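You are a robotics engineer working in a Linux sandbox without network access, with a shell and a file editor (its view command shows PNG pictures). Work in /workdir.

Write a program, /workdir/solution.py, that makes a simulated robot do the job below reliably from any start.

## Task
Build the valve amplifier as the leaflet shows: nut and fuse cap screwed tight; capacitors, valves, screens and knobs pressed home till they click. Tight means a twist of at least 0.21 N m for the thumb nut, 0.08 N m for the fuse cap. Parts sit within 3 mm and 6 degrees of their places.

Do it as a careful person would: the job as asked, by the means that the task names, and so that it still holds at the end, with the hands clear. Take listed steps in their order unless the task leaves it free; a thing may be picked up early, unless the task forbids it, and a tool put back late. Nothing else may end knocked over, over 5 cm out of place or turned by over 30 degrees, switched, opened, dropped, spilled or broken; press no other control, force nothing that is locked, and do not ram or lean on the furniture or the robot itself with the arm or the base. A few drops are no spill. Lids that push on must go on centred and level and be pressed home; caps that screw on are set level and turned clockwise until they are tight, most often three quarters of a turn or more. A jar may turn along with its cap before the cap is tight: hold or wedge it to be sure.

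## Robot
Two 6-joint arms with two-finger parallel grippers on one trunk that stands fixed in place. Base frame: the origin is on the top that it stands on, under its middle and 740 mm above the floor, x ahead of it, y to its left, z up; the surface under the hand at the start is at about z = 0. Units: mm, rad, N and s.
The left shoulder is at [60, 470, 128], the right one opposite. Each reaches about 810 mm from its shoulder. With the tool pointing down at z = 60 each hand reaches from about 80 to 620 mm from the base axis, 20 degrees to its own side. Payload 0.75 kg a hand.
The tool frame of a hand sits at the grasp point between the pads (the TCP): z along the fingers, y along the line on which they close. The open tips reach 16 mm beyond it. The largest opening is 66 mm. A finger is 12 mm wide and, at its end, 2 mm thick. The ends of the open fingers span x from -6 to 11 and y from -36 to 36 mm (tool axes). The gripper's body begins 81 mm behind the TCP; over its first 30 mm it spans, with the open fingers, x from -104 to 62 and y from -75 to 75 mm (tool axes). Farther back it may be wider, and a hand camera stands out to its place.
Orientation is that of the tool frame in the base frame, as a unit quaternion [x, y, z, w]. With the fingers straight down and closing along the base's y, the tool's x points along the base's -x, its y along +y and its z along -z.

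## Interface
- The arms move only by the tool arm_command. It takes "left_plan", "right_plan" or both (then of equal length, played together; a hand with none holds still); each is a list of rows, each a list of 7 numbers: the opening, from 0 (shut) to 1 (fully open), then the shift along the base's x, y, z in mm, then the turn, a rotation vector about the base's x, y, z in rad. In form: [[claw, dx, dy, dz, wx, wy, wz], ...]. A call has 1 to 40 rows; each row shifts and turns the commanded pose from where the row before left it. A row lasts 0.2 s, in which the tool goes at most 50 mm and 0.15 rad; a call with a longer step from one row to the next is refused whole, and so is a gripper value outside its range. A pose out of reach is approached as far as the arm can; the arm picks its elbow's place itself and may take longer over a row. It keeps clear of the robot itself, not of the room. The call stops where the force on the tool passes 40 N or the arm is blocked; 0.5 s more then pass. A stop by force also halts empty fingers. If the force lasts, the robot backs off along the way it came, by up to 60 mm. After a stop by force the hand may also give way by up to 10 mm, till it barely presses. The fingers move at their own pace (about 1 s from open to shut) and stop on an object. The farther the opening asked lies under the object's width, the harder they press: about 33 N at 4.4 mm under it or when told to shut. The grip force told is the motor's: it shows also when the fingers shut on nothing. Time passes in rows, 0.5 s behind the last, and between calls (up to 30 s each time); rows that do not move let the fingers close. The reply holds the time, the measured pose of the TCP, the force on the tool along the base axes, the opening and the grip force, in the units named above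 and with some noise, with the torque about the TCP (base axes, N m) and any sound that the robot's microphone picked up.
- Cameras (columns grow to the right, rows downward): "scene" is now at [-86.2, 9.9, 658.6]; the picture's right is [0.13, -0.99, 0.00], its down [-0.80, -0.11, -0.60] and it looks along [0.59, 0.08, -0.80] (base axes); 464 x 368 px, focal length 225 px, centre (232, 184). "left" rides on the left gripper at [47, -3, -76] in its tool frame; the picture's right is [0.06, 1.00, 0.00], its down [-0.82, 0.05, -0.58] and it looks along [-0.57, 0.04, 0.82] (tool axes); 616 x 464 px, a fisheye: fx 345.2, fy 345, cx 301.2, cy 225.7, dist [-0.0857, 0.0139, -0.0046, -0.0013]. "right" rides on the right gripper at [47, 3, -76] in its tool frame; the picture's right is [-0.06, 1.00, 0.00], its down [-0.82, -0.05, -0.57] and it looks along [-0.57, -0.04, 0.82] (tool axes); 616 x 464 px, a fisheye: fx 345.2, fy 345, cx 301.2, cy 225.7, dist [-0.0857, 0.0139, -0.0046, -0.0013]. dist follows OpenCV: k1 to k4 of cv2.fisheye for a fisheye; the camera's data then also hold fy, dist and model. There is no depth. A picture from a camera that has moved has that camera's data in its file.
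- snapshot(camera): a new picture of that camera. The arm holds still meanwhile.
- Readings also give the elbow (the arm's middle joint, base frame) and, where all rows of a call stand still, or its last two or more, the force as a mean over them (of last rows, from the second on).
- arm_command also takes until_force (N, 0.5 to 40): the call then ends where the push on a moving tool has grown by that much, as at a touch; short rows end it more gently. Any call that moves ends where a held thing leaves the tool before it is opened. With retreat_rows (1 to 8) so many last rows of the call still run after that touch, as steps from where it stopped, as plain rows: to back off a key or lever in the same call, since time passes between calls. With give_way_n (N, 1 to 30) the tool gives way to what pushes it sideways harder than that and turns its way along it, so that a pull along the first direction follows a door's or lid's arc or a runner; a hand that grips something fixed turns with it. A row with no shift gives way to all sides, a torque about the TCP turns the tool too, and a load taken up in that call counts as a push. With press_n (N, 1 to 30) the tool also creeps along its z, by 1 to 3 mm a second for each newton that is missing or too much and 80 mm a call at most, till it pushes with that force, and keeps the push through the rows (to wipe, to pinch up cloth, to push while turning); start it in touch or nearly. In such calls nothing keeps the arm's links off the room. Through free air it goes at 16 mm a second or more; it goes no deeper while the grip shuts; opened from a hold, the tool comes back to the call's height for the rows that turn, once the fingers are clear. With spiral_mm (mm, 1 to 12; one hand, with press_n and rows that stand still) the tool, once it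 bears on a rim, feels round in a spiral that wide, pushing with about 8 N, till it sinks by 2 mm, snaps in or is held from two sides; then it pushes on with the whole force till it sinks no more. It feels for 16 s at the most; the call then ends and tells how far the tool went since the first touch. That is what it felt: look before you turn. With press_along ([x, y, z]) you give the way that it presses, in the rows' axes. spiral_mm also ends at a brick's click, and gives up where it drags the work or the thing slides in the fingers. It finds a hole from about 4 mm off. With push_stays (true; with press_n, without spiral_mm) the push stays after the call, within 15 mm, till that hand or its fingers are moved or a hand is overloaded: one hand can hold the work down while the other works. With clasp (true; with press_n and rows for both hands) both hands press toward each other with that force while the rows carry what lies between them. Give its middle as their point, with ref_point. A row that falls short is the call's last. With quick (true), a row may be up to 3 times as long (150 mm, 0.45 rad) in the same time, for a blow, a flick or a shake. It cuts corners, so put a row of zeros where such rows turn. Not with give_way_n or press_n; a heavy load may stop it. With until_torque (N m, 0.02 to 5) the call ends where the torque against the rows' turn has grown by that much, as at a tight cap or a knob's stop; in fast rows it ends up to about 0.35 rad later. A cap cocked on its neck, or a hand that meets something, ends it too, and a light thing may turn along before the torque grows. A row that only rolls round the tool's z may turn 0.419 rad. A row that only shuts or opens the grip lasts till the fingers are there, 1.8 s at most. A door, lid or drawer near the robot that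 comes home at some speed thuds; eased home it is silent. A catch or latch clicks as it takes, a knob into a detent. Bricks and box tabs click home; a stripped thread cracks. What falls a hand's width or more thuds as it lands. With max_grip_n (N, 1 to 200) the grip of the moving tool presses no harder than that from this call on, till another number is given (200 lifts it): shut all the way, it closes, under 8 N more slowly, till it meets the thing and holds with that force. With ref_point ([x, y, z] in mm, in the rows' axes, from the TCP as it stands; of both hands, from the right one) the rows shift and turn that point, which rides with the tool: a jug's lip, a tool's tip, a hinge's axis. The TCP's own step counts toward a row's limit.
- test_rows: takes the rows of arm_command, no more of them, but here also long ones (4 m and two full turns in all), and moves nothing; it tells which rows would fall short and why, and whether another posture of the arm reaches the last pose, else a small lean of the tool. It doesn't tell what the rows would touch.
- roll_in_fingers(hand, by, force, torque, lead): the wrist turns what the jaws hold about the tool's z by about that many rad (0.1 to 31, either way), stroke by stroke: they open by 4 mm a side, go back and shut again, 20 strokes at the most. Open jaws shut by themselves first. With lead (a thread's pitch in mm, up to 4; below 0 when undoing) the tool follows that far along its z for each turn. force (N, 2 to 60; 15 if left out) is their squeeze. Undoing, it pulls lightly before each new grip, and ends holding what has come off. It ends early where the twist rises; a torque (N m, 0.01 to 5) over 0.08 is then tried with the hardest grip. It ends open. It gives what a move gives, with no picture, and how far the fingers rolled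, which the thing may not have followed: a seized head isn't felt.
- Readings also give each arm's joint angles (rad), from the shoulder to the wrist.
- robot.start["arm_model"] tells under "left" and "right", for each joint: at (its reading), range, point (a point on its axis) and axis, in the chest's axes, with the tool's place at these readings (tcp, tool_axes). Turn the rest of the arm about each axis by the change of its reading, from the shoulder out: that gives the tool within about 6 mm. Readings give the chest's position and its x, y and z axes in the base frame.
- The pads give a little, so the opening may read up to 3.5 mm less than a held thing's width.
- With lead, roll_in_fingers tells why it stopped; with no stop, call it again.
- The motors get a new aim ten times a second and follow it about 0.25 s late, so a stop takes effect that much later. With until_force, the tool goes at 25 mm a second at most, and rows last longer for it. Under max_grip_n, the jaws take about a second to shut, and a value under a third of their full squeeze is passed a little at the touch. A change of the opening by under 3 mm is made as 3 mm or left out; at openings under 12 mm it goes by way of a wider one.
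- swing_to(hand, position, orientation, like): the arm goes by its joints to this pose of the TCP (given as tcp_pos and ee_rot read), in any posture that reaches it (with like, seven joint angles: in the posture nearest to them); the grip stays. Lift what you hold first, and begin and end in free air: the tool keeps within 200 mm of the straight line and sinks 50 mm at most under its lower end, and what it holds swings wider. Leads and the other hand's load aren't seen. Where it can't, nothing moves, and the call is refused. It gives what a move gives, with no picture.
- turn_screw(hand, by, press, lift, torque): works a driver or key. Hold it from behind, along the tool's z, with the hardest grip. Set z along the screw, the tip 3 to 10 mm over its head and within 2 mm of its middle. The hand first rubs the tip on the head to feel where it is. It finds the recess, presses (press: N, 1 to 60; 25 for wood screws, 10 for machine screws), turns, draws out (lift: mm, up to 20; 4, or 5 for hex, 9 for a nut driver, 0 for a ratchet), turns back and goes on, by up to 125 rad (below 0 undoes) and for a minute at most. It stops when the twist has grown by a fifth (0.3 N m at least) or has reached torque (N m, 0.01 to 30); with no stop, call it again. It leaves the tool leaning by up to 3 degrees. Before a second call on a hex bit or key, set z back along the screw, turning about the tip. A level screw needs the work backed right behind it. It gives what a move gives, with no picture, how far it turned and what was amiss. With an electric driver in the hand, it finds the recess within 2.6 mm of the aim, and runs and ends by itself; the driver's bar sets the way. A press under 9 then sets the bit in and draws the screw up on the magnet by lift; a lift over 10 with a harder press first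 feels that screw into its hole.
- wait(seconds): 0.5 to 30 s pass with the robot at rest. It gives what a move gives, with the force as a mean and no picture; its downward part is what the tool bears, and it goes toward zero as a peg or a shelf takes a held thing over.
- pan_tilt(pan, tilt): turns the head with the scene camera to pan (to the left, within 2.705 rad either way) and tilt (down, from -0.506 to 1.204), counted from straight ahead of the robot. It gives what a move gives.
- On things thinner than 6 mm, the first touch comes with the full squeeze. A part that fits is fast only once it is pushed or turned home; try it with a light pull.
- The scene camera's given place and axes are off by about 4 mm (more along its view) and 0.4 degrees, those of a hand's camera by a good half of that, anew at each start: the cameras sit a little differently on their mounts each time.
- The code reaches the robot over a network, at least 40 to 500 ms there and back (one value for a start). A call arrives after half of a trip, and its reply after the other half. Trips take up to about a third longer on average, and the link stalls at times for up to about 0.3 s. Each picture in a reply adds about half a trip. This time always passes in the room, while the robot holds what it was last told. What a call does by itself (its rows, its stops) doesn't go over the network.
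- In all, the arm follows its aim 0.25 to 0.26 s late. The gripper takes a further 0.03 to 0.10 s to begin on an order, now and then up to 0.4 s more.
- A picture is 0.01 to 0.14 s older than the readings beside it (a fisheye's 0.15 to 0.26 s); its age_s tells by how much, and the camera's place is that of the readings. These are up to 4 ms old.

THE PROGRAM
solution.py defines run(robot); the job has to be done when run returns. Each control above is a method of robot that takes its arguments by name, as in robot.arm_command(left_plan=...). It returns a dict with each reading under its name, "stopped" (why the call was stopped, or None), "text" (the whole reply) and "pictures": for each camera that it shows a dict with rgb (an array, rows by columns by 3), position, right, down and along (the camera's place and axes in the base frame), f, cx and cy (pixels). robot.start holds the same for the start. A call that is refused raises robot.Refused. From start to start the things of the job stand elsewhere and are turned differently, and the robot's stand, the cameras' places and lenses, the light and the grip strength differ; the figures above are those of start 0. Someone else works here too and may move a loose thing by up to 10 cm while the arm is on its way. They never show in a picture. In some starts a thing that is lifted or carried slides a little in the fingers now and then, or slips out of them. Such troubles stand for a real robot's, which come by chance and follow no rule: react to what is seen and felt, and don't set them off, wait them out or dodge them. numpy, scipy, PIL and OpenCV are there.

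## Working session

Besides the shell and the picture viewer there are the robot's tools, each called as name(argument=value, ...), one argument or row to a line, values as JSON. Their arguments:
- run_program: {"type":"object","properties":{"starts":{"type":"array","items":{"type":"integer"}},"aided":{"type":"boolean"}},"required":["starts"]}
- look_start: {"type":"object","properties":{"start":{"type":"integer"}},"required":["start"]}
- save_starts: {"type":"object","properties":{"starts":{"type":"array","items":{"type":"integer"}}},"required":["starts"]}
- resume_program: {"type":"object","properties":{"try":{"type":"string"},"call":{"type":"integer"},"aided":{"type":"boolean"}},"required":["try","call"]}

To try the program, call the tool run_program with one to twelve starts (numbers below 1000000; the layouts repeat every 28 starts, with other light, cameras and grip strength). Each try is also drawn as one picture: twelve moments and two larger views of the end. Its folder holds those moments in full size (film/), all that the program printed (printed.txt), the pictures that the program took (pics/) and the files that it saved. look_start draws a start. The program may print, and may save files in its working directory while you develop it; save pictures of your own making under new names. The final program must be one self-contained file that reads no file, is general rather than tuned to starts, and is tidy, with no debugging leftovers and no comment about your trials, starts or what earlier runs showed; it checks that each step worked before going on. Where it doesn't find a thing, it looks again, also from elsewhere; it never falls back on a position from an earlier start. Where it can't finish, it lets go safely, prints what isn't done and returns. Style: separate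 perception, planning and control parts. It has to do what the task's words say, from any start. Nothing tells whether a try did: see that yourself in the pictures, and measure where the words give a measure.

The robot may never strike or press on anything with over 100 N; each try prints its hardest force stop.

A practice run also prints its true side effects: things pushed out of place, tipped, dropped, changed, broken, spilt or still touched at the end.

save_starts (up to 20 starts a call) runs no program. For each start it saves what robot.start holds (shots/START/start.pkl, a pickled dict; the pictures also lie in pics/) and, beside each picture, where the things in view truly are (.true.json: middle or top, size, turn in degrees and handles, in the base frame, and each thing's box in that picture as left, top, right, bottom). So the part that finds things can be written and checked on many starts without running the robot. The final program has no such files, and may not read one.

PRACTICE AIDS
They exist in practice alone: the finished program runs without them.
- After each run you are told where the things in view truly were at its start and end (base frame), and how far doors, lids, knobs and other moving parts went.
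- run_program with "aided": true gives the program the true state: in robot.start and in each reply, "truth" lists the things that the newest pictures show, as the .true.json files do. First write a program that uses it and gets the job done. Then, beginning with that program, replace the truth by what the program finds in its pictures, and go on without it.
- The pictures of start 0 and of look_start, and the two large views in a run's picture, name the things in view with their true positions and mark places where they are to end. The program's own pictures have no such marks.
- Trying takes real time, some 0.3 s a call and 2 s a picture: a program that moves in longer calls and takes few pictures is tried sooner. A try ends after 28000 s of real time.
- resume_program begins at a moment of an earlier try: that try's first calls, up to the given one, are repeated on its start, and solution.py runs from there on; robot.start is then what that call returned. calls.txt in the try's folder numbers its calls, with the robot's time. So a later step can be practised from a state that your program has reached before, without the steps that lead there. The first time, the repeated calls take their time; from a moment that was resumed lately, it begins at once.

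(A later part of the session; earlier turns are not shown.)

```bash
cd /workdir/dev; cat src/27_edges.py src/50_scout.py src/32_moves.py
```

```text
# =====================================================================================================
# Perception: a part's exact pose, from its edges in a close picture
# =====================================================================================================

@lru_cache(maxsize=2)
def edge_field(picture, blur):
    """At each pixel, the doubled angle of the edge there as a vector that is the longer the sharper the edge is."""
    image = cv2.GaussianBlur(np.log(picture.rgb + np.float32(12)), (0, 0), blur)
    dx, dy = (cv2.Sobel(image, -1, *order, scale=blur / 8) for order in ((1, 0), (0, 1)))
    doubled = np.dstack([(dy * dy - dx * dx).sum(-1), -2 * (dx * dy).sum(-1)])
    return doubled / (np.linalg.norm(doubled, axis=-1, keepdims=True) + 0.001) ** 0.75


def outline(kind, eye):
    """Points on the edges that an eye sees of a part, and the edges' directions, all in the part's frame."""
    points, along = [], []
    for height, radius in kind.rims:
        angles = np.linspace(0, 2 * math.pi, 16 + int(2 * radius), endpoint=False)
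        ring = np.c_[np.cos(angles), np.sin(angles), 0 * angles]
        points.append(radius * ring + UP * height)
        along.append(np.cross(UP, ring))
    for low, high, radius in kind.walls:
        heights = np.arange(low + 1, high, 2.5)[:, None]
        for side in (-1, 1) * int(np.hypot(*eye[:2]) > 1.5 * radius):
            points.append(radius * heading(math.atan2(eye[1], eye[0]) + side * math.acos(radius / np.hypot(*eye[:2]))) + UP * heights)
            along.append(UP + 0 * heights)
    if kind.upright:
        centre = UP * (kind.height - kind.radius)
        sight, share = unit(eye - centre), kind.radius / np.linalg.norm(eye - centre)
        ring = np.array([heading(angle) for angle in np.arange(48) * math.pi / 24]) @ [*square_to(sight), sight]
        dome = kind.radius * (share * sight + math.sqrt(1 - share ** 2) * ring)
        points.append(centre + dome[dome[:, 2] > 0])
        along.append(np.cross(sight, ring)[dome[:, 2] > 0])
    points, along = np.concatenate(points), np.concatenate(along)
    rays = points + unit(eye - points) * np.arange(1, 60, 1.0)[:, None, None]
    radii, heights = np.hypot(rays[..., 0], rays[..., 1]), rays[..., 2]
    hidden = np.any([(radii < radius - 0.3) & (low + 0.2 < heights) & (heights < high - 0.2) for low, high, radius in kind.walls], (0, 1))
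    return points[~hidden], along[~hidden]


def fit_edges(picture, kind, frame, motions, pivot):
    """Moves a part's frame till its edges lie on those of the picture; returns it with how sharp they are there.

    The rows of motions are the usual shifts and turns about the pivot; much larger ones need clear evidence.
    """
    def moved(guesses):
        steps = guesses @ motions
        turns = Rotation.from_rotvec(steps[:, 3:]).as_matrix()
        return turns @ frame[:3, :3], pivot + steps[:, :3] + turns @ (frame[:3, 3] - pivot)

    reach = np.abs(motions[:, :3]).sum(1) + np.abs(motions[:, 3:]).sum(1) * kind.height / 2
    pixel = np.linalg.norm(pivot - picture.eye) / picture.focal[0]
    best, random = np.zeros(len(motions)), np.random.default_rng(0)
    for blur, spread in ((2.0, np.linspace(0, 5, 2000)[:, None]), (1.0, np.ones((200, 1)) * np.minimum(2 * pixel / reach, 1))):
        here = pose(*(value[0] for value in moved(best[None])))
        points, along = outline(kind, carry(inverse(here), picture.eye))
        pixels = picture.project(carry(here, points))
        x, y = unit(picture.project(carry(here, points + 0.1 * along)) - pixels).T
        doubled, edges = np.c_[x * x - y * y, 2 * x * y], edge_field(picture, blur)

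        def responses(guesses):
            rots, feet = moved(guesses)
            return (sample(edges, picture.project(points @ np.swapaxes(rots, 1, 2) + feet[:, None])) * doubled).sum(-1)

        best, _ = climb(lambda guesses: responses(guesses).mean(1) - 0.035 * np.log1p((guesses ** 2).sum(1) / 3),
                        best + random.normal(size=(len(spread), len(best))) * spread, np.minimum(blur * pixel / reach, 1.5), 4, 150)
    return pose(*(value[0] for value in moved(best[None]))), float(np.clip(responses(best[None]) / 0.25, -1, 1).mean())


def fit_held(picture, tool, kind, held):
    """Where a part truly sits in the fingers, which may have let it slide or swing a little.

    Glass and the fuse's bright ends show faint edges, which tell little of how deep they sit.
    """
    across, along = (0.5, 0.3) if kind.upright else (0.5, 0.6) if kind is FUSE else (0.7, 1.2)
    motions = np.diag([across, 0.2, along, 0, 0.008, 0])[[0, 1, 2, 4]] @ np.kron(np.eye(2), tool[:3, :3].T)
    frame, sharpness = fit_edges(picture, kind, tool @ held, motions, carry(tool, PAD))
    note('in hand', sharpness, step_between(held, inverse(tool) @ frame) * [1, 1, 1, 57.3, 57.3, 57.3])
    return inverse(tool) @ frame


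# =====================================================================================================
# Control: looking around
# =====================================================================================================

class Scout:
    """Takes the cameras around: calibrates the arms, maps the table and keeps track of the parts."""

    NEAR, EVERYWHERE = 150, 2000

    def __init__(self, rig):
        self.rig, self.model = rig, rig.calibration
        self.room, self.spots, self.views = None, None, {}

    def find_furniture(self):
        for pan in (None, 0.0, 0.35, -0.35):
            if pan is not None:
                self.rig.call("pan_tilt", pan=pan, tilt=1.0)
            picture = self.rig.overview()
            chassis = find_chassis(picture)
            if chassis is not None:
                self.model.new_chassis_place(chassis)
                room = self.room = self.rig.room = Room(self.model, find_leaflet(picture, chassis))
                spots = room.cells[::4, ::4].reshape(-1, 3) + UP * 10
                self.spots = spots[room.in_work_area(spots) & (np.abs(spots[:, 0] - 350) < 320) & (room.from_furniture(spots) > 12)]
                return
        raise Trouble("the chassis is not to be seen")

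    def set_up_camera(self, hand):
        picture = Picture(self.rig.robot.start["pictures"][hand.side])
        picture.block_fingers(picture.place @ inverse(self.model.mounts[hand.side]), MAX_GAP)
        wood = self.spots[~self.room.hidden(picture.eye, self.spots) & (self.room.from_furniture(self.spots) > 25)]
        hand.balance = white_balance(picture, wood)
        self.views[hand.side] = ViewPlanner(self.room, hand.side, picture)

    def view(self, hand, index):
        """A picture from one of the planned views, or from as far towards it as the arm gets."""
        try:
            hand.travel(self.views[hand.side].postures[index], rest=3)
        except Trouble:
            hand.send(hand.still(3))
        return hand.look()

    def sight_chassis(self, picture, rough):
        """Adds what the picture tells of the chassis to the calibration; tells whether it was made out."""
        side, joints, _ = picture.taken
        camera = inverse(self.model.chassis) @ picture.place
        if rough:
            camera = search_chassis(picture, camera)
        camera, information, share = track_chassis(picture, camera, picture.blocked, [], np.array([10] * 3 + [0.1] * 3))
        if share > 0.6:
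            self.model.add(side, joints, camera, information)
        return share > 0.6

    def survey_with(self, hand, unseen):
        """Calibrates one arm on the chassis, then looks at the unseen spots of its side. Returns the pictures."""
        side, views = hand.side, self.views[hand.side]
        cover, pictures, sighted = views.coverage(self.spots), [], 0
        while sighted < 6:
            index = views.for_calibration(hand.posture)
            if index is None or len(pictures) > 14:
                raise Trouble(f"the {side} hand's camera does not make out the chassis")
            pictures.append(self.view(hand, index))
            sighted += self.sight_chassis(pictures[-1], sighted < 3)
            unseen &= ~cover[index] | (sighted < 3)
        own = (self.spots[:, 1] > self.model.chassis[1, 3] - 40) | (side == "right")
        for _ in range(10):
            index = views.for_table(cover[:, unseen & own], hand.posture)
            if index is None:
                break
            pictures.append(self.view(hand, index))
            self.sight_chassis(pictures[-1], False)
            unseen &= ~cover[index]
        hand.park()
        self.model.mounts[side] = camera_seat(pictures, self.model.mounts[side])
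        for _ in range(3):
            self.model.refit()
        return pictures

    def survey(self):
        for hand in self.rig.hands.values():
            hand.move(hand.parking)
        self.find_furniture()
        unseen, pictures = np.ones(len(self.spots), bool), []
        for hand in self.rig.hands.values():
            self.set_up_camera(hand)
            pictures += self.survey_with(hand, unseen)
        for picture in pictures:
            self.rig.place(picture)
        self.book(take_stock(pictures, self.room, KIT), pictures)

    def book(self, parts, pictures):
        self.room.parts += parts
        for picture in pictures:
            self.room.bare |= bare_cells(picture, self.room.cells)
        self.room.update_clutter()

    def search(self, kind, near, radius):
        """Takes new pictures of the table around a place and books a part of this kind that they show, however it lies."""
        spots = self.spots[np.linalg.norm((self.spots - near)[:, :2], axis=1) < radius]
        unseen, pictures = np.ones(len(spots), bool), []
        for side in sorted(SIDES, key=lambda side: np.linalg.norm(self.model.arms[side].shoulder - near)):
            hand, views = self.rig.hands[side], self.views[side]
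            hand.claw = 1.0
            views.refresh()
            cover = views.coverage(spots)
            for _ in range(10):
                index = views.for_table(cover[:, unseen], hand.posture)
                if index is None:
                    break
                pictures.append(self.view(self.rig.use(side), index))
                unseen &= ~cover[index]
        if kind is FUSE and not self.room.loose(EMPTY_STAND):
            kind = FUSE_STAND
        found = take_stock(pictures, self.room, {kind: 1}, self.room.parts, any_state=kind is not FUSE_STAND)
        note('search', kind.name, radius, [(f.middle, f.state, round(f.fit, 2)) for f in found])
        self.book(found, pictures)

    def inspect(self, part, move):
        """Looks at a part from close by, if need be from several sides, and books it as it is seen."""
        hand, eyes, found = self.rig.use(move.side), [], False
        hand.claw = 1.0
        while len(eyes) < 2 + found:
            tool = lookout(self.room, hand.side, part, move.take.tool, eyes)
            if tool is None:
                raise Trouble(f"the {hand.side} hand gets no view of the {part.kind.name}")
            hand.travel(hand.arm.solve(tool), rest=3)
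            picture = hand.look()
            eyes.append(picture.eye)
            seen = seen_close(picture, part)
            note('look', part.kind.name, seen.state, 'fit', float(seen.fit), 'view', seen.view, 'way', float(part.way_round), float(seen.way_round), 'moved', seen.middle - part.middle, 'turn', math.degrees(math.acos(np.clip(seen.axis @ part.axis, -1, 1))))
            if seen.fit > 0.17:
                self.room.parts[self.room.parts.index(part)] = seen
                part, found = seen, True
                if part.state != LYING or part.way_round > 0.35:
                    break
        if not found:
            self.room.parts.remove(part)
            self.search(payload(part).kind, part.middle, self.NEAR)
            raise Trouble(f"the {part.kind.name} is not where it was")
        return part

    def chassis_seen(self, picture, held, doubt):
        """The chassis frame as a hand's camera sees it past the part in the fingers, or None.

        The chassis may have slid on the table by about so many mm.
        """
        side, joints, _ = picture.taken
        guess = inverse(self.model.chassis) @ picture.place
        blocked = picture.behind([row for part in (*self.room.parts, *self.room.seated, held) for row in part.cylinders()])
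        for slid in (False, True):
            camera, information, share = track_chassis(picture, slide_chassis(picture, guess, doubt) if slid else guess, blocked,
                                                       ["BOLT"] * bool(self.room.filled), np.array([2.0] * 3 + [0.008] * 3))
            note('track', float(share), 'shift', (picture.place @ inverse(camera) @ inverse(self.model.chassis) @ np.r_[held.foot, 1])[:3] - held.foot)
            if share > (0.45 if slid else 0.6):
                self.model.new_chassis_place(picture.place @ inverse(camera))
                self.model.add(side, joints, camera, information)
                self.rig.place(picture)
                return picture.place @ inverse(camera)
        return None

    def find_chassis_again(self, hand, kind, held):
        """Looks for the chassis from further off, with a part held in the fingers."""
        views = self.views[hand.side]
        views.refresh(hand.load)
        for doubt in (16, 45, 45):
            index = views.for_calibration(hand.posture)
            if index is not None:
                picture = self.view(hand, index)
                if self.chassis_seen(picture, Part.at(kind, hand.tool @ held), doubt) is not None:
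                    return
        raise Trouble("the chassis is not where it was")


# =====================================================================================================
# Planning: grips, and the way of a part to its seat
# =====================================================================================================

# For each kind: the width that the fingers meet, the height of their tips in a grip from above, and that of a slanted grip.
HOLDS = {TRANSFORMER: (58, 6, 15), DISC: (21.6, 4.8, 8), NUT: (28, 3.5, 7), FUSE: (6.3, 20, 25), FUSE_CAP: (22, 9, 15),
         CAPACITOR: (30, 20, 28), SCREEN: (29, 25, 31), GREEN_VALVE: (20, 19, 30), RED_VALVE: (26, 29, 38),
         BLACK_VALVE: (31, 40, 47), RED_KNOB: (23, 7, 11), BLUE_KNOB: (23, 7, 11), YELLOW_KNOB: (23, 7, 11)}
UPRIGHT_SLANTS, REACHING_SLANTS = (0, 10, -10, 20, -20, 28, -28), (35, 42)
RAISING_SLANTS = (36, 43, 50, -48, -55, -61)
RELAYING_SLANTS = (75, -75, 90, -90, 105, -105, 128, -128, 142, -142)
SPINS = np.array([pose(rotation(UP * angle)) for angle in np.arange(48) * math.pi / 24])


class Grip:
    """How a part sits in the fingers: they close across its axis, and slant by so many degrees from it."""

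    def __init__(self, kind, slant):
        self.kind, self.slant = kind, slant
        self.width, tips, height = HOLDS[kind]
        turn = hand_turn(0, math.radians(slant))
        place = -turn @ (PAD * [kind not in (NUT, FUSE_CAP), 1, 1])
        corners = place + TIP * turn[:, 2] + TIP_EDGES[:, None] * turn[:, 0]
        if slant in UPRIGHT_SLANTS + REACHING_SLANTS:
            place[2] += tips - corners[:, 2].min()
        else:
            beyond = max((np.sign(slant) * corners[:, 0]).max() - kind.radius + 2.5, 0)
            place += [-np.sign(slant) * beyond, 0, height]
        self.tool = pose(turn, place)

    @property
    def load(self):
        """Balls in the tool frame that fill the part."""
        kind = self.kind
        heights = np.linspace(0.3 * min(kind.radius, kind.height), kind.height - 0.3 * min(kind.radius, kind.height), 4)
        if kind.height > 1.5 * kind.radius:
            centres, radius = heights[:, None] * UP, kind.radius
        else:
            radius = kind.height / 2 + 1
            centres = (kind.radius - radius + 2) * SPINS[::6, :3, 0] + UP * kind.height / 2
        return np.c_[carry(inverse(self.tool), centres), np.full(len(centres), radius)]


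def lowest_tip(tool):
    """The height of the lowest corner of the fingertips."""
    return tool[2, 3] + TIP * tool[2, 2] + (TIP_EDGES * tool[2, 0]).min()


def payload(part):
    """What the fingers take of a find."""
    return Part(FUSE, part.foot + UP * FUSE_IN_STAND, UP) if part.kind is FUSE_STAND else part


def aligned(tool, held, foot, axis):
    """The pose near that of the tool which puts the part held in it on this foot and axis."""
    frame = tool @ held
    return nudged(frame, np.r_[foot - frame[:3, 3], turn_between(frame[:3, 2], axis)]) @ inverse(held)


def free_roll(room, arm, tool):
    """The angles of the last joint between which the hand can roll from this pose: back first, then forth."""
    angles = np.arange(-60, 61) * 0.1
    tools = tool @ np.array([pose(rotation(UP * angle)) for angle in angles])
    spin = arm.solve(tool)[5] - arm.sign * angles
    free = (room.least_clearance(tools, BODY_BALLS, room.cylinders()) > 10) & (np.abs(spin) < 2.75)
    return spin[60 - np.argmin(np.r_[free[59::-1], False])], spin[60 + np.argmin(np.r_[free[61:], False])]


@dataclass
class Stance:
    """Where a hand stands to take or leave a part, and how far it opens there."""

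    tool: np.ndarray
    opening: float


@dataclass
class Move:
    """One carry of a part, to its seat or to a stop on the table."""

    side: str
    grip: Grip
    take: Stance
    leave: Stance
    stop: Part
    cost: float


class MovePlanner:
    """Finds the safest chain of carries from where a part is to its seat, with stops on the table to change the grip or the hand."""

    HOVER, STOP_COST = 50.0, 14.0

    def __init__(self, room, part, seat, shunned, favoured=None):
        """Grips (side, slant) that have failed are shunned, and the hand that has just looked at the part is favoured."""
        self.room, self.seat, self.shunned, self.favoured = room, seat, shunned, favoured
        self.part = payload(part)
        self.fitting_slants = (0,) if seat.way == SCREW else UPRIGHT_SLANTS + REACHING_SLANTS * (seat.kind is FUSE)
        self.cylinders = room.cylinders(without=part)

    def finger_costs(self, tools, grip):
        """For each tool pose, the cost and size of the opening that best keeps the fingers off the neighbours."""
        openings, costs = np.minimum(grip.width + np.array([16, 10, 6]), MAX_GAP), []
        for opening, extra in zip(openings, (0, 1, 3)):
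            things, table = self.room.clearances(tools, hand_balls(opening)[:2 * len(FINGER_BALLS)], self.cylinders)
            near = things.min(-1)
            costs.append(np.where((near > -3) & (table.min(-1) > 1), extra + 0.5 * np.maximum(4 - near, 0) ** 2, np.inf))
        return np.min(costs, 0), openings[np.argmin(costs, 0)]

    def view_costs(self, tools):
        """Costs for the hand's camera looking out over the chassis's edge and not across its deck."""
        seen = carry(inverse(self.room.calibration.chassis), tools[:, :3, 3] - 90 * tools[:, :3, 0])
        return np.clip((np.abs(seen[:, :2]) - DECK_HALF).max(1) / 12, 0, 4)

    def rate(self, arm, grip, frames, rise, in_the_open=False, at_seat=False):
        """For each frame of the part, the cost of the best stance, its tool pose and its opening."""
        tools = frames[:, None] @ SPINS[::4 if in_the_open else 1] @ grip.tool
        roll = np.abs(tools[..., 2, 1])
        usable = (tools[..., 2, 2] < (-0.55 if grip.slant > 0 else -0.45)) & (roll < (0.01 if in_the_open else 0.51))
        ease = np.full(usable.shape, -1.0)
        ease[usable] = np.minimum(arm.ease(tools[usable]), arm.ease(shifted(tools[usable], UP * rise)) + 0.05)
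        usable = ease > (0 if in_the_open else -0.1)
        costs, openings = np.full(usable.shape, np.inf), np.full(usable.shape, min(grip.width + 24, MAX_GAP), float)
        if usable.any():
            q, chosen, ease, roll = arm.solve(tools[usable]), tools[usable], ease[usable], roll[usable]
            body = self.room.least_clearance(chosen, BODY_BALLS, self.cylinders)
            costs[usable] = (np.where(body > 1, 0.04 * np.maximum(22 - body, 0) ** 2 + 12 * np.maximum(7 - body, 0), np.inf)
                             + 25 * np.maximum(0.25 - ease, 0) + 300 * np.maximum(-ease, 0) + 40 * roll ** 2 + 5 * roll
                             + np.abs(q) @ [0, 0, 0, 0.5, 0, 0.4] + 4 * np.maximum(0.8 - q[:, 4], 0))
            if not in_the_open:
                extra, openings[usable] = self.finger_costs(chosen, grip)
                costs[usable] += extra + at_seat * self.view_costs(chosen)
        best = np.arange(len(frames)), costs.argmin(1)
        return costs[best], tools[best], openings[best]

    def stops(self, count, lying):
        """Poses of the part at free places of the table that lie near its way."""
        spots = self.room.cells[::8, ::8].reshape(-1, 3)
        spots = spots[self.room.in_work_area(spots)]
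        kind = self.part.kind
        free = self.room.distances(spots + UP * 10, self.cylinders) - (kind.height / 2 if lying else kind.radius)
        target = self.seat.frame(self.room.calibration.chassis, 0)[:3, 3]
        detour = np.linalg.norm(spots - self.part.middle, axis=1) + np.linalg.norm(spots - target, axis=1)
        order = np.argsort(detour + 6 * np.maximum(60 - free, 0))
        order = order[free[order] > 22][:count]
        extras = 0.004 * detour[order] + 0.1 * np.maximum(50 - free[order], 0)
        if not lying:
            return [Part(kind, spot, UP) for spot in spots[order]], extras
        axes = SPINS[::6, :3, 0]
        return ([Part(kind, spot + UP * kind.radius - axis * kind.height / 2, axis) for spot in spots[order] for axis in axes],
                np.repeat(extras, len(axes)))

    def search(self, slants, stops, extras):
        """The first carry of the cheapest chain over these stops, or None."""
        start, end = self.part.frame, self.seat.frame(self.room.calibration.chassis, self.seat.home)
        between = np.array([stop.frame for stop in stops]).reshape(-1, 4, 4)
        holds, rated = [(side, Grip(self.part.kind, slant)) for side in SIDES for slant in slants], []
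        for side, grip in holds:
            arm = self.room.calibration.arms[side]
            here = self.rate(arm, grip, start[None], self.HOVER + 15 * bool(self.part.seat))
            there = self.rate(arm, grip, end[None], self.seat.clear - self.seat.home + 15, at_seat=True)
            here[0][0] += 12 * self.shunned.count((side, grip.slant)) + 4 * (self.favoured not in (side, None))
            there[0][0] += 0.004 * grip.slant ** 2 + 0.25 * abs(grip.slant)
            if grip.slant not in self.fitting_slants:
                there[0][0] = np.inf
            rated.append([np.concatenate(v) for v in zip(here, there, self.rate(arm, grip, between, self.HOVER, True))])
        costs = np.array([cost for cost, _, _ in rated])
        to_go = np.r_[np.inf, 0.0, np.full(len(stops), np.inf)]
        for _ in range(3):
            onward = (costs + to_go).min(1)
            to_go[2:] = (costs[:, 2:] + onward[:, None]).min(0) + self.STOP_COST + extras
        totals = costs[:, :1] + costs + to_go
        hold, node = np.unravel_index(totals.argmin(), totals.shape)
        if not np.isfinite(totals[hold, node]):
            return None
        take, leave = (Stance(rated[hold][1][i], rated[hold][2][i]) for i in (0, node))
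        return Move(*holds[hold], take, leave, stops[node - 2] if node > 1 else None, totals[hold, node])

    def plan(self):
        """The next carry, or None if no hand gets at the part."""
        best = self.search(self.fitting_slants, [], np.zeros(0))
        if (best is None or best.cost > 1.5 * self.STOP_COST) and self.part.kind is not FUSE:
            best = self.search(UPRIGHT_SLANTS + RAISING_SLANTS, *self.stops(90, False))
        if best is None or best.cost > 3.5 * self.STOP_COST:
            (standing, a), (lying, b) = self.stops(40, False), self.stops(25, True)
            wider = self.search(UPRIGHT_SLANTS + RAISING_SLANTS + RELAYING_SLANTS, standing + lying, np.r_[a, b])
            best = min(filter(None, (best, wider)), key=lambda move: move.cost, default=None)
        return best

    def refuge(self, move):
        """A free place on the table where the part can be stood with the grip of this carry, and the stance there."""
        stops, extras = self.stops(90, False)
        frames = np.array([stop.frame for stop in stops]).reshape(-1, 4, 4)
        costs, tools, openings = self.rate(self.room.calibration.arms[move.side], move.grip, frames, self.HOVER, True)
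        if not np.isfinite(costs).any():
            return self.part, move.take
        best = (costs + extras).argmin()
        return stops[best], Stance(tools[best], openings[best])
```

```bash
cd /workdir/dev; cat nv.sh; cat t33.py | head -40; cat t85.py; ls /workdir/tries 2>/dev/null | tail -15; ls /workdir
```

```text
#!/bin/bash
# nv.sh RUN [from-step-regex] [to-step-regex]
f=/workdir/runs/$1/notes.txt
awk -v a="$2" -v b="$3" 'BEGIN{on=(a=="")} {if($0 ~ "===== " && a!="" && $0 ~ ("===== " a)) on=1; if(b!="" && $0 ~ ("===== " b)) on=0; if(on) print}' $f | grep -v -E "settled|\] gap |\] at None|changed by as much|torque grew" | sed -E 's/ +/ /g; s/\[ /[/g; s/ \]/]/g' | cut -c1-150
from tools import *
import sys
np.set_printoptions(precision=1,suppress=True,linewidth=170)
L=load(sys.argv[1])['log']
for rng in sys.argv[2:]:
    a,b=map(int,rng.split('-'))
    for i in range(a,b+1):
        e=L[i-1]
        for side in ('left','right'):
            pl=e['args'].get(side+'_plan')
            if pl is not None:
                T=e['tool'][side];print(i,len(pl),'claw %.2f'%pl[-1][0],'cmd',np.sum(pl,0)[1:4],np.degrees(np.sum(pl,0)[4:]),'tool',T[:3,3],'z',T[:3,2]*57.3,'F',np.array(e['o'][side+'_ft_force']),'M',e['o'][side+'_moment'],'gap',e['o'][side+'_finger_gap'],{k:v for k,v in e['args'].items() if 'plan' not in k and k!='press_along'})
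    print()
"""t85 RUN a-b : true place of the part near the tool at each snapshot, beside the seat of the step"""
from lib import *
KINDS={k.name:k for k in (*KIT,FUSE)};TN={v:k for k,v in NAMES.items()};TN[FUSE]='fuse'
np.set_printoptions(precision=1,suppress=True,linewidth=170)
def show(run,a,b):
  D=load(run);L=D['log']
  for n in range(a,b+1):
    e=L[n-1]
    if 'truth' not in e or 'side' not in e: continue
    seat=[s for s in STEPS if s.name==e['state']['step']][0];T=e['tool'][e['side']]
    tr=[t for t in e['truth'] if t[0]==TN[seat.kind]]
    if not tr: print(n,'-');continue
    t=min(tr,key=lambda t:np.linalg.norm(t[1]-T[:3,3]));ch=[t for t in e['truth'] if 'chassis' in t[0]]
    C=e['chassis'].copy()
    if ch: C[:2,3]=ch[0][1][:2]
    print(n,e['tag'][:6],'true mid',t[1],'off',carry(inverse(seat.frame(C,seat.entry+seat.kind.height/2)),t[1]),'tilt',t[2],'in tool',carry(inverse(T),t[1]),'tool',T[:3,3])
if __name__=='__main__':
  for arg in sys.argv[1:]:
    run,r=arg.split(':');print(run);show('024_start'+run if len(run)==3 else run,*map(int,r.split('-')))
dev
pics
runs
shots
solution.py
start0
v
```

```bash
cd /workdir/dev; cat src/30_room.py; cat dbg.py
```

```text
# =====================================================================================================
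# Planning: clearance, paths and views
# =====================================================================================================

FINGER_BALLS = np.array([(x, y, z, r) for xs, y, z, r in (
    ((-4.5, 7.5), 1.3, 14.5, 1.5), ((-3.5, 7.5), 2.6, 8.0, 2.6), ((-3.0, 7.5), 4.3, 0.0, 4.0), ((-5.0, 8.0), 6.8, -10.0, 6.0),
    ((-7.0, 8.0), 10.5, -24.0, 8.5), ((-10.0, 9.0), 15.0, -40.0, 12.0), ((-15.0, 15.0), 18.0, -60.0, 15.0)) for x in xs])
BODY_BALLS = np.array([(x, y, -91.0, 19.0) for x in (-14, 9) for y in (-60, -30, 0, 30, 60)]
                      + [(50, 0, -83, 13), (33, 0, -86, 10), (-86, -10, -117, 26), (-86, 10, -117, 26), (-50, 0, -120, 22),
                         (-5, 0, -125, 35), (-5, 0, -170, 40), (0, 0, -205, 42)])
NO_BALLS = np.zeros((0, 4))


def hand_balls(gap, load=NO_BALLS):
    """Balls (centre, radius) in the tool frame that fill the hand and what it holds."""
    finger = FINGER_BALLS + [0, gap / 2, 0, 0]
    return np.r_[finger, finger * [1, -1, 1, 1], BODY_BALLS, load]


def corner_distance(sideways, lengthways):
    """The signed distance from a prism, given those from its outline and from its ends."""
    return np.sqrt(np.maximum(sideways, 0) ** 2 + np.maximum(lengthways, 0) ** 2) + np.minimum(np.maximum(sideways, lengthways), 0)


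class Room:
    """What the arms have to keep clear of."""

    CELL = 5.0
    CORNER = np.array([-100.0, -900.0])
    CLUTTER_HEIGHT = 95.0
    ROBOT_POSTS = [(0, 0, 54, 50), (0, 0, 45, 105), (-8, 0, 28, 700), (60, 470, 105, 25), (60, -470, 105, 25),
                   (60, 470, 98, 215), (60, -470, 98, 215)]

    def __init__(self, calibration, leaflet):
        self.calibration, self.leaflet = calibration, leaflet
        self.parts, self.filled = [], []
        steps = np.meshgrid(np.arange(180), np.arange(380), [0], indexing="ij")
        self.cells = np.stack(steps, -1)[:, :, 0] * self.CELL + np.r_[self.CORNER, 0]
        self.bare = np.zeros(self.cells.shape[:2], bool)
        self.to_clutter = np.full(self.bare.shape, -50.0, np.float32)

    def update_clutter(self):
        """Whatever place was neither seen bare nor is taken by a known thing may hold someone else's things."""
        self.bare |= self.from_known(self.cells + 8 * UP, self.cylinders()) < 14
        clutter = cv2.morphologyEx(np.uint8(~self.bare), cv2.MORPH_OPEN, np.ones((3, 3)))
        outside, inside = (cv2.distanceTransform(mask, cv2.DIST_L2, 5) for mask in (1 - clutter, clutter))
        self.to_clutter = (outside - inside) * np.float32(self.CELL)

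    @property
    def seated(self):
        return [Part.at(seat.kind, seat.frame(self.calibration.chassis, seat.home)) for seat in self.filled]

    def loose(self, kind):
        return [part for part in self.parts if payload(part).kind is kind]

    def cylinders(self, without=None):
        """Rows of middle, axis, radius and half height for the robot's posts, the chassis's fittings and the parts."""
        fittings = ([(*BOLT, 3, BOLT_TOP), (*FUSE_HOLDER, 7, HOLDER_TOP)] + [(*at, 3, SHAFT_TOP) for at in DIALS.values()]
                    + [(x, y, r + 1, RIM_TOP) for x, y, *_, r in (*VALVE_RINGS.values(), *CLIP_RINGS.values())])
        rows = [(x, y, top / 2, *UP, r, top / 2) for x, y, r, top in self.ROBOT_POSTS]
        rows += [(*carry(self.calibration.chassis, [x, y, top / 2]), *UP, r, top / 2) for x, y, r, top in fittings]
        rows += [row for part in (*self.parts, *self.seated) if part is not without for row in part.cylinders()]
        return np.array(rows)

    def from_furniture(self, points):
        """Distances from the chassis's box and from the leaflet: a leaning board on a base, propped up from behind."""
        box = np.abs(carry(inverse(self.calibration.chassis), points)) - [*DECK_HALF, DECK]
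        x, y, z = np.moveaxis(carry(inverse(self.leaflet), points), -1, 0)
        before, over = z * math.sin(LEAFLET_LEAN) - x * math.cos(LEAFLET_LEAN), z - LEAFLET_SIZE[1] * math.cos(LEAFLET_LEAN)
        beside, wedge = np.abs(y) - LEAFLET_SIZE[0] / 2, np.maximum(before, over)
        return np.min([corner_distance(corner_distance(box[..., 0], box[..., 1]), box[..., 2]),
                       corner_distance(beside, np.maximum(wedge, np.minimum(-before - 12, z - 8))),
                       corner_distance(beside + 35, wedge)], 0)

    def from_clutter(self, points):
        sideways = sample(self.to_clutter, ((points[..., :2] - self.CORNER) / self.CELL)[..., ::-1], -50)
        return corner_distance(sideways, points[..., 2] - self.CLUTTER_HEIGHT)

    def from_known(self, points, cylinders):
        if points.size > 30000:
            return np.concatenate([self.from_known(half, cylinders) for half in np.array_split(points.reshape(-1, 3), 2)]).reshape(points.shape[:-1])
        flat, cylinders = points.reshape(-1, 3).astype(np.float32), cylinders.astype(np.float32)
        middles, axes = cylinders[:, :3], cylinders[:, 3:6]
        along = flat @ axes.T - (middles * axes).sum(1)
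        squared = (flat ** 2).sum(1)[:, None] - 2 * flat @ middles.T + (middles ** 2).sum(1) - along ** 2
        near = corner_distance(np.sqrt(np.maximum(squared, 0)) - cylinders[:, 6], np.abs(along) - cylinders[:, 7]).min(1)
        return np.minimum(near, self.from_furniture(flat)).reshape(points.shape[:-1])

    def distances(self, points, cylinders):
        """How far points lie from the nearest thing that stands on the table."""
        return np.minimum(self.from_known(points, cylinders), self.from_clutter(points))

    def clearances(self, tools, balls, cylinders):
        """For each tool pose and each ball, its clearance from things and its height over the table."""
        centres = balls[:, :3] @ np.swapaxes(tools[..., :3, :3], -1, -2) + tools[..., None, :3, 3]
        return self.distances(centres, cylinders) - balls[:, 3], centres[..., 2] - balls[:, 3]

    def least_clearance(self, tools, balls, cylinders):
        return np.minimum(*self.clearances(tools, balls, cylinders)).min(-1)

    def in_work_area(self, points):
        """Which points lie over the part of the table where this job's things can be."""
        free = [np.hypot(points[..., 0] - x, points[..., 1] - y) > radius for x, y, radius, _ in self.ROBOT_POSTS]
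        return (np.all(free, 0) & (np.abs(points[..., 0] - 360) < 360) & (self.from_furniture(points) > 0)
                & (np.abs(carry(inverse(self.leaflet), points)[..., 1]) < 570))

    def hidden(self, eye, points):
        """Which points the chassis or the leaflet hide from an eye."""
        steps = (eye - points)[..., None, :] * np.array([0.03, 0.07, 0.12, 0.2, 0.3, 0.45, 0.6, 0.8])[:, None]
        return (self.from_furniture(points[..., None, :] + steps) < 0).any(-1)


def travel_time(start, end):
    """Roughly how many seconds a move between two postures takes."""
    change = np.abs(end - start)
    return np.maximum(2.0 * change[..., :3].max(-1), 1.4 * change[..., 3:].max(-1))


def transit(room, arm, start, end, balls, margin):
    """Postures that lead from one to another, with the arm raised no more than needed to keep clear on the way."""
    share = np.linspace(0, 1, 5 + int(6 * travel_time(start, end)))
    cylinders, best = room.cylinders(), None
    for lift, ramp in [(0.0, 1)] + [(lift, ramp) for lift in (0.08, 0.16, 0.25, 0.35, 0.5, 0.7) for ramp in (0.3, 0.1)]:
        hump = np.sin(np.clip(np.minimum(share, 1 - share) / ramp, 0, 1) * math.pi / 2)
        progress = np.clip(1.2 * share - 0.1, 0, 1) if ramp == 0.1 else share
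        path = start + progress[:, None] * (end - start) + hump[:, None] * lift * np.array([0, -1, 0.3, 0, 0.4, 0])
        path = np.clip(path, np.minimum(arm.LOW + 0.1, np.minimum(start, end)), np.maximum(arm.HIGH - 0.1, np.maximum(start, end)))
        tools = np.array([arm.forward(q) for q in path])
        clear = room.least_clearance(tools, balls, cylinders)
        from_ends = [np.linalg.norm(tools[:, :3, 3] - tools[i, :3, 3], axis=1) for i in (0, -1)]
        wanted = np.minimum(margin, np.minimum(clear[0] + 0.2 * from_ends[0], clear[-1] + 0.2 * from_ends[1]) - 2)
        lack = (wanted - clear).max()
        if best is None or lack < best[0] - 1:
            best = lack, path
        if lack <= 0:
            break
    return best[1][1:]


class ViewPlanner:
    """Picks the hand-camera views that tell most about the arms' errors or about the unseen table."""

    def __init__(self, room, side, template):
        self.room, self.side, self.template = room, side, template
        arm, mount = room.calibration.arms[side], room.calibration.mount(side)
        random = np.random.default_rng(0)
        tools = np.array([pose(rotation(heading(towards) * lean) @ hand_turn(out * arm.sign + math.pi + spin),
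                               arm.shoulder * [1, 1, 0] + heading(out * arm.sign) * far + UP * height)
                          for out, far, height, spin, towards, lean in random.uniform(
                              [-1.55, 170, 160, -2.2, 0, 0], [0.5, 640, 250, 2.2, 2 * math.pi, 0.85], (3500, 6))])
        x, y, z = carry(inverse(room.leaflet), tools[:, :3, 3]).T
        self.tools = tools[(arm.ease(tools) > 0) & (np.abs(y) < 560) & (x < z * math.tan(LEAFLET_LEAN) - 110)]
        self.postures, self.cameras = arm.solve(self.tools), self.tools @ mount
        self.unused = np.ones(len(self.tools), bool)
        self.refresh()

    def refresh(self, load=NO_BALLS):
        self.clear = self.room.least_clearance(self.tools, hand_balls(MAX_GAP, load), self.room.cylinders())

    def sight(self, points, farthest):
        """Which views see which points from near and steeply enough."""
        rows = []
        for cameras in np.array_split(self.cameras, 20):
            rays = points - cameras[:, None, :3, 3]
            distance = np.linalg.norm(rays, axis=-1)
            free = sample(self.template.margin, self.template.pixels(rays @ cameras[:, :3, :3]), 1) == 0
            rows.append(free & (distance < farthest) & (rays[..., 2] < -0.55 * distance))
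        return np.concatenate(rows)

    def choose(self, gains, now, least_clear):
        value = np.where(self.unused & (self.clear > least_clear), gains / (4 + travel_time(now, self.postures)), -1)
        index = value.argmax()
        self.unused[index] = False
        return index if value[index] > 0 else None

    def for_calibration(self, now):
        model = self.room.calibration
        rings = MARKS.points[MARKS.kinds != MARKS.BORDER][::12]
        share = self.sight(carry(model.chassis, np.r_[rings, MARKS.points[MARKS.owners == "edge"][::5]]), 520).mean(1)
        if sum(sighting[0] == self.side for sighting in model.sightings) < 2:
            return self.choose(share ** 4 * (share > 0.2), now, 55)
        gains = np.zeros(len(share))
        for i in np.flatnonzero(share > min(0.4, 0.6 * share.max())):
            gains[i] = model.worth(self.side, self.postures[i]) ** 2
        return self.choose(gains, now, 35)

    def for_table(self, cover, now):
        gains = cover.sum(1)
        return self.choose(gains * (gains >= 6), now, 35)

    def coverage(self, points):
        """Which views show which points of the table well."""
        sight = self.sight(points, 400)
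        views, spots = np.nonzero(sight & (self.room.from_furniture(points) < 90))
        sight[views, spots] = ~self.room.hidden(self.cameras[views, :3, 3], points[spots])
        return sight


def lookouts_around_origin():
    """Tool poses, leaning every way, whose camera has the origin in free view between or behind the open fingers."""
    leans = [np.zeros(3)] + [heading(k * math.pi / 4) * lean for lean in (0.3, 0.55) for k in range(8)]
    turns = [rotation(lean) @ hand_turn(k * math.pi / 12) for lean in leans for k in range(24)]
    return np.array([pose(turn, -turn @ spot) for turn in turns for spot in ((-15, 0, 95), (-45, 0, 90), (-75, 0, 75), (-20, 0, 140))])


LOOKOUTS = lookouts_around_origin()


def lookout(room, side, part, stance, tried):
    """A tool pose near the stance for a close look at a part, from another side than the tried eyes; None if there is none.

    A lying capacitor or screen has to show an end, which tells its way round; any other part is looked at from above.
    """
    arm, tools = room.calibration.arms[side], shifted(LOOKOUTS, part.middle)
    tools = tools[arm.ease(tools) > 0]
    if not len(tools):
        return None
    eyes = (tools @ room.calibration.mount(side))[:, :3, 3]
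    sights = unit(eyes - part.middle)
    costs = travel_time(arm.solve(stance), arm.solve(tools)) + 0.03 * np.maximum(np.linalg.norm(eyes - part.middle, axis=1) - 200, 0)
    if part.state == LYING and part.kind in TUBES:
        facing = np.abs(sights @ part.axis)
        costs += 20 * np.maximum(0.64 - facing, 0) + 10 * np.maximum(0.7 - sights[:, 2], 0)
    else:
        costs += 15 * np.maximum(0.9 - sights[:, 2], 0)
    for eye in tried:
        costs += 15 * np.maximum(0.5 - np.linalg.norm(sights - unit(eye - part.middle), axis=1), 0)
    best = np.argsort(costs)[:400]
    clear = room.least_clearance(tools[best], hand_balls(MAX_GAP), room.cylinders())
    ends = part.foot + np.array([[0], [part.kind.height]]) * part.axis
    rays = ends[:, None] + (eyes[best, None, None] - ends[:, None]) * np.linspace(0.08, 0.7, 9)[:, None]
    in_view = room.from_known(rays, room.cylinders(without=part)).min((1, 2))
    costs = np.where(clear > 12, costs[best] + 0.3 * np.maximum(28 - clear, 0) + 0.4 * np.clip(6 - in_view, 0, 12), np.inf)
    return tools[best[costs.argmin()]] if np.isfinite(costs.min()) else None
import pickle, time, traceback, random, resource
LOG=[];_call=Rig.call;_look=Hand.look;_build=Builder.build;STATE={};RIG=[]
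QUIET=('_tcp_pos','_ee_rot','_ft_force','_moment','_finger_gap','_grasp_force','_joint angles','_elbow','chest ','head pan','joints allow','mean force','stops so far')
def VARIANT(name,options):
    v=random.SystemRandom().choice(options);note('variant',name,v);return v
def save():
    rig=RIG[0];room=rig.room
    pickle.dump(dict(log=LOG,cal=rig.calibration.__dict__|{'arms':None},leaflet=room.leaflet if room else None,bare=room.bare if room else None),open('log.pkl','wb'))
def note(*a,**k):
    STATE.update(k)
    if a[0]=='=====': STATE['step']=a[1];save()
    if a[0]=='picture':
        if a[1]: LOG[-1]['tag']=a[1]+' '+STATE.get('step','')
        return
    if a[0] in('look','track'): LOG[-1]['tag']=a[0]+' '+STATE.get('step','')
    t=[e['o']['t'] for e in LOG[-5:] if 't' in e['o']]
    open('notes.txt','a').write('[%d %.0fs] '%(len(LOG),t[-1] if t else 0)+' '.join(str(x) if not isinstance(x,float) else '%.2f'%x for x in a).replace('array','')+'\n')
    if a[0] in('GIVEN UP','CRASH'): print(*a)
def call(self,control,**a):
    r=_call(self,control,**a)
    if r.get('t',0)>3600: raise RuntimeError('too long')
    a={k:np.array(v,np.float32) if 'plan' in k else v for k,v in a.items()}
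    extra=' | '.join(l for l in r['text'].split('\n') if l.strip() and not any(k in l for k in QUIET) and not l.startswith('t:') and not l.startswith('truth'))
    LOG.append(dict(kind=control,args=a,o={k:v for k,v in r.items() if k not in('pictures','text','truth') and 'chest' not in k and 'elbow' not in k},tool={h:x.tool for h,x in self.hands.items()},text=extra if control!='snapshot' else '',tag='',chassis=self.calibration.chassis if self.calibration.chassis_places else None,state=dict(STATE)))
    if control!='snapshot' and (extra or r['stopped']): note('   ',(extra or r['stopped'])[:150])
    if control=='snapshot':
        LOG[-1]['data']={k:v for k,v in r['pictures'][a['camera']].items() if k!='rgb'}
        if 'truth' in r: LOG[-1]['truth']=[(t['name'],t['centre'],t.get('tilt'),t.get('foot_top_z')) for t in r['truth']]
        if self.room: LOG[-1].update(parts=[(p.kind.name,p.foot,p.axis) for p in self.room.parts],filled=[s.name for s in self.room.filled])
    return r
def look(self):
    p=_look(self);LOG[-1].update(place=p.place,side=self.side,gap=self.gap,joints=self.joints,mount=self.model.mount(self.side),balance=self.balance);return p
def build(self):
    RIG.append(self.rig)
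    try: _build(self)
    except Exception: print(traceback.format_exc());note('CRASH')
    note('END','cpu',time.process_time(),'MB',resource.getrusage(resource.RUSAGE_SELF).ru_maxrss//1024);save()
Rig.call=call;Hand.look=look;Builder.build=build
np.set_printoptions(precision=1,suppress=True,linewidth=170)
```

```bash
cd /workdir/dev; for p in 324:981 327:231 327:781 330:577 341:796 346:642; do r=${p%:*}; n=${p#*:}; echo "== $p"; grep -E "^\[($((n-2))|$((n-1))|$n|$((n+1))|$((n+2))) " /workdir/runs/024_start$r/notes.txt | cut -c1-220; python3 t33.py 024_start$r $((n-1))-$((n+2)) | cut -c1-200; done
```

```text
== 324:981
[979 2095s] gap 21.40 of 23
[979 2095s] taken [ 1.7 -0.7 20.6] [  0.5   0.1 -57.3]
[980 2097s] gap 21.40 of 23
[981 2099s]     right hand out of reach, approached as far as the arm can: row 7 (row 7: the arm is stretched; short by 18.0 mm and 0.035 rad)
[981 2099s] TRAVEL STOP 22
[982 2100s]     right hand out of reach, approached as far as the arm can: row 2 (row 2: the arm is stretched; short by 6.0 mm and 0.0 rad)
980 5 claw 0.00 cmd [ 0.6  3.  59.4] [ 1.4 -0.3 -0.1] tool [148.   29.2  62.5] z [ -0.5  -0.6 -57.3] F [ 0.2  1.5 -4.7] M [0.18, -0.05, 0.05] gap 21.4 {}
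981 10 claw 0.00 cmd [141.6  26.9  26.4] [ -3.5   2.7 -14.4] tool [260.1  60.7 100.3] z [ -3.6  -2.5 -57.1] F [-3.6 -8.4 -0.5] M [0.14, -0.09, -0.02] gap 21.4 {}
982 2 claw 0.00 cmd [-0. -0. 10.] [0. 0. 0.] tool [260.1  60.4 105.4] z [ -3.5  -2.2 -57.2] F [-2.9 -7.3 -1.1] M [0.17, -0.11, -0.02] gap 21.4 {}
983 8 claw 0.00 cmd [ 24.2 -13.2   1.4] [ 1.6 -3.1 -5.2] tool [280.4  46.6  97.2] z [ -0.7  -1.5 -57.3] F [-0.2  0.2 -2.1] M [0.17, 0.03, 0.02] gap 21.4 {}

== 327:231
[230 489s] look fuse cap standing fit 0.40 view 1.00 way 0.00 0.00 moved [ 1.1 -0.   0. ] turn 0.00
[230 489s] plan left 36 21.95 6.00 [140.4 380.1  13.5] [0. 0. 1.] -> (([300. , 380. ,  13.5]), 'standing')
[231 492s]     left hand out of reach, approached as far as the arm can: row 5 (row 5: the arm would meet the robot's body; short by 10.0 mm and 0.14 rad)
[231 492s] TRAVEL STOP 22
231 8 claw 0.42 cmd [-32.6 -13.7 -48.9] [27.3  7.  22.2] tool [162.4 379.6  85.9] z [-32.8   5.2 -46.7] F [ 0.4 -0.7  3.4] M [-0.02, 0.18, -0.03] gap 28.0 {}
232 4 claw 0.42 cmd [ 1.7  0.5 25.1] [-0.8 -2.1 -0.3] tool [160.7 381.2 104.3] z [-32.    5.  -47.3] F [-0.2  0.2 -3.7] M [-0.07, -0.12, 0.02] gap 28.0 {}
233 7 claw 0.42 cmd [-15.   -2.7 -59.6] [11.6  2.7  8.3] tool [150.7 375.1  51.9] z [-32.4   8.4 -46.5] F [ 2.3 -3.1  5.2] M [0.1, 0.12, -0.1] gap 27.5 {}

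== 327:781
[780 1531s] look red valve lying fit -0.76 view 1.00 way 9.03 1.00 moved [-1.9 12.7  0. ] turn 5.33
[781 1532s]     right hand out of reach, approached as far as the arm can: row 2 (row 2: the arm is stretched; short by 5.0 mm and 0.035 rad)
[781 1532s] TRAVEL STOP 22
[782 1533s]     right hand out of reach, approached as far as the arm can: row 1 (row 1: the arm is stretched; short by 4.0 mm and 0.0 rad)
781 16 claw 1.00 cmd [ 19.5 -25.7  -6.5] [ 11.4  32.5 -68.2] tool [ 543.8 -114.   121.6] z [ -1.7  15.  -55.3] F [-5.3 -3.3 -0.5] M [0.08, -0.2, -0.04] gap 65.5 {}
782 2 claw 1.00 cmd [ 0. -0. 10.] [0. 0. 0.] tool [ 544.  -114.1  122.9] z [ -1.7  15.1 -55.3] F [0.7 0.1 0.5] M [-0.11, 0.02, -0.02] gap 65.5 {}
783 20 claw 1.00 cmd [ 21.8 -25.1 -21.6] [ 13.2  30.9 -69.8] tool [ 562.  -139.2   84.4] z [ -1.1  27.9 -50. ] F [16.8  7.5 -0.4] M [-0.16, 0.12, 0.11] gap 65.5 {}

== 330:577
[575 1176s] gap 17.90 of 20
[575 1176s] taken [-25.5  -1.2   1.6] [55.4  0.2 14.7]
[576 1178s] gap 18.30 of 20
[577 1181s]     stopped in row 15 (left hand): the arm was blocked (hand on something outside); the commanded pose is now the measured one
[577 1181s] TRAVEL STOP 22
[579 1189s] gap 17.90 of 20
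576 5 claw 0.00 cmd [ 1.6  0.3 65.2] [-0.4 -1.6  0.4] tool [590.5 236.5  66. ] z [ -1.9 -14.6 -55.4] F [-2.1  1.1 -3.9] M [-0.09, -0.17, 0.05] gap 18.3 {}
577 26 claw 0.00 cmd [-16.4 103.8 -43. ] [  22.     4.5 -172.1] tool [577.7 300.9  50.2] z [ -5.1   2.2 -57. ] F [-13.3   3.9   0.1] M [0.12, 0.12, -0.03] gap 17.9 {}
578 5 claw 0.00 cmd [ 5.5  1.3 44.8] [ 0.  -3.  -0.5] tool [579.7 299.5  75.3] z [ -5.    2.5 -57. ] F [-8.9  1.6 -7.3] M [-0.13, -0.34, 0.11] gap 17.9 {}
579 28 claw 0.00 cmd [ -3.3  39.2 -51.6] [ 10.2  13.2 -97.8] tool [583.6 340.8  44.4] z [ -1.6  13.9 -55.6] F [-8.5  2.6 -0.2] M [-0.12, -0.15, -0.07] gap 17.9 {}

== 341:796
[794 1835s] gap 29.60 of 31
[794 1835s] taken [ 4.6  0.3 55.4] [  0.1   0.  -57.3]
[795 1837s] gap 29.60 of 31
[796 1839s]     right hand out of reach, approached as far as the arm can: row 6 (row 6: the arm is stretched; short by 11.0 mm and 0.017 rad)
[796 1839s] TRAVEL STOP 22
[797 1840s]     right hand out of reach, approached as far as the arm can: row 2 (row 2: the arm is stretched; short by 6.0 mm and 0.0 rad)
795 5 claw 0.00 cmd [ 0.2  3.4 60.7] [ 1.4 -0.2  0.4] tool [139.2  61.   97.8] z [ -0.1  -0.1 -57.3] F [ 0.9  3.3 -4.1] M [0.19, -0.07, 0.0] gap 29.6 {}
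796 10 claw 0.00 cmd [240.2 -69.6  27. ] [ -3.9   0.5 -27.2] tool [316.6  17.2 172.5] z [ -0.   -1.  -57.3] F [-3.4 -7.3 -1.7] M [0.17, -0.17, 0.01] gap 29.6 {}
797 2 claw 0.00 cmd [ 0.  0. 10.] [0. 0. 0.] tool [313.8  16.7 176.6] z [ -0.1  -1.1 -57.3] F [-2.1 -4.5 -1.8] M [0.17, -0.17, -0.02] gap 29.6 {}
798 9 claw 0.00 cmd [ 64.1 -29.5 -38.1] [ 1.1  0.  -7.5] tool [378.  -13.  125.9] z [ -0.6  -1.2 -57.3] F [11.4 16.1  2. ] M [-0.28, 0.08, 0.0] gap 29.6 {}

== 346:642
[640 1273s] gap 27.80 of 29
[640 1273s] taken [ 2.9 -0.4 40.7] [ -0.1   0.1 -57.3]
[641 1274s] gap 27.80 of 29
[642 1279s]     right hand out of reach, approached as far as the arm can: row 20 (row 20: the arm is stretched; short by 9.0 mm and 0.122 rad)
[642 1279s] TRAVEL STOP 22
[643 1280s]     right hand out of reach, approached as far as the arm can: row 2 (row 2: the arm is stretched; short by 6.0 mm and 0.0 rad)
641 4 claw 0.00 cmd [ 1.1  5.  57.7] [ 1.9 -0.4 -0.3] tool [142.8 -96.2  84.3] z [ -0.1   0.1 -57.3] F [-0.3  1.3 -5.7] M [0.21, -0.17, 0.05] gap 27.8 {}
642 23 claw 0.00 cmd [ 69.2 154.6  66.3] [ -5.    0.2 150.5] tool [209.7  54.7 177.1] z [ -1.7  -1.3 -57.3] F [-1.9 -6.7 -1.8] M [0.21, -0.02, -0.01] gap 27.8 {}
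643 2 claw 0.00 cmd [ 0.  0. 10.] [0. 0. 0.] tool [209.6  53.3 178.8] z [ -1.7  -1.6 -57.3] F [-1.5 -0.9 -0.8] M [0.27, 0.0, 0.01] gap 27.8 {}
644 6 claw 0.00 cmd [  4.4   5.9 -18. ] [ 1.3 -1.4  9.3] tool [213.9  58.4 149.2] z [ -0.9  -1.4 -57.3] F [ 5.4 19.4  2.9] M [-0.19, 0.1, 0.03] gap 27.8 {}
```

```bash
cd /workdir/dev; cat t68.py | head -40; sed -n 1,146p src/10_geometry.py | grep -n -A48 "^class Arm" | cut -c1-170; grep -E "^\[(56[5-9]|57[0-9]|58[0-9]) " /workdir/runs/024_start330/notes.txt | cut -c1-200
```

```text
from lib import *
KINDS={k.name:k for k in (*KIT,FUSE,EMPTY_STAND)}
def state(run,call):
    D,C,room,pics=session(run);snap=[x for x in D['log'][:call] if 'parts' in x][-1]
    room.bare=D['bare'];room.parts=[Part(KINDS[n],f,a,way_round=1.0) for n,f,a in snap['parts']];room.filled=[s for s in STEPS if s.name in snap['filled']]
    room.update_clutter();return D,C,room,pics
if __name__=='__main__':
  for run,call,kind in (('019_start313',222,FUSE_CAP),('019_start318',488,GREEN_VALVE)):
    D,C,room,pics=state(run,call);part=room.loose(kind)[0];seat=STEPS[len(room.filled)]
    print(run,part.middle,part.axis,C.chassis[:2,3],room.leaflet[:2,3],room.leaflet[:2,0],'true at start',[c for k,c in true_parts(int(run[-3:])) if k is kind])
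    print('furn',room.from_furniture(part.middle[None]),'clutter',room.from_clutter(part.middle[None]),[(p.kind.name,p.middle) for p in room.parts if p is not part and np.linalg.norm(p.middle-part.middle)<90])
    P=MovePlanner(room,part,seat,[])
    for side in SIDES:
        arm=C.arms[side]
        for slant in UPRIGHT_SLANTS+RAISING_SLANTS+RELAYING_SLANTS:
            grip=Grip(kind,slant);tools=part.frame@SPINS@grip.tool
            roll=np.abs(tools[...,2,1]);us=(tools[...,2,2]<(-0.55 if slant>0 else -0.45))&(roll<0.51)
            if not us.any(): continue
            tools=tools[us];ease=np.minimum(arm.ease(tools),arm.ease(shifted(tools,UP*50))+0.05)
            if ease.max()<-0.3: continue
            ok=ease>0
            th,tb=room.clearances(tools,BODY_BALLS,P.cylinders);body=np.minimum(th.min(-1),tb.min(-1));fc=P.finger_costs(tools,grip)[0]
            c=P.rate(arm,grip,part.frame[None],50)[0]
            there=P.rate(arm,grip,seat.frame(C.chassis,seat.home)[None],seat.clear-seat.home+15,at_seat=True)[0]
            print(side,slant,'ease %.2f'%ease.max(),ok.sum(),'body',body[ok].max() if ok.any() else body.max(),'fing',fc[ok].min() if ok.any() else '',c,'seat',there)
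[566 1154s] ===== V4
[569 1164s] look green valve lying fit 0.88 view 1.00 way 3.68 13.13 moved [-0.8  1.7  0. ] turn 0.15
[569 1164s] plan left 105 36.30 16.00 [591.1 237.9  10. ] [-0.1 -1.   0. ] -> (([580., 340.,  10.]), 'lying')
[572 1170s]    settled 2 [-0.  -0.1  0.4] [0.  0.1 0.1]
[574 1174s] at False [ 1.3 -0.5  1.3] [-13.2   4.    1.9]
[575 1176s] gap 17.90 of 20
[575 1176s] taken [-25.5  -1.2   1.6] [55.4  0.2 14.7]
[576 1178s] gap 18.30 of 20
[577 1181s]     stopped in row 15 (left hand): the arm was blocked (hand on something outside); the commanded pose is now the measured one
[577 1181s] TRAVEL STOP 22
[579 1189s] gap 17.90 of 20
[580 1191s]    settled 1 [ 0.7 -0.8 -3.2] [0.2 0.2 0.2]
[581 1195s]     stopped in row 14 (left hand): the force on the tool changed by as much as was asked; the commanded pose now lies on the row's line, as far along as t
[581 1195s] touch z off 0.38 [-3.5  0.9  0. ]
[581 1195s] gap 17.90 of 20
[585 1202s] look green valve lying fit 0.76 view 1.00 way 1.00 13.74 moved [-3.7  1.   0. ] turn 0.02
[585 1202s] plan left 43 17.75 16.00 [576.8 340.   10. ] [0. 1. 0.] -> (([340., 340.,  23.]), 'standing')
[587 1209s]    settled 1 [ 0.5  0.3 -1.1] [-0.1  0.3  0.1]
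[589 1213s] at False [ 0.  -0.7 -1. ] [1.9 1.  2.7]
```

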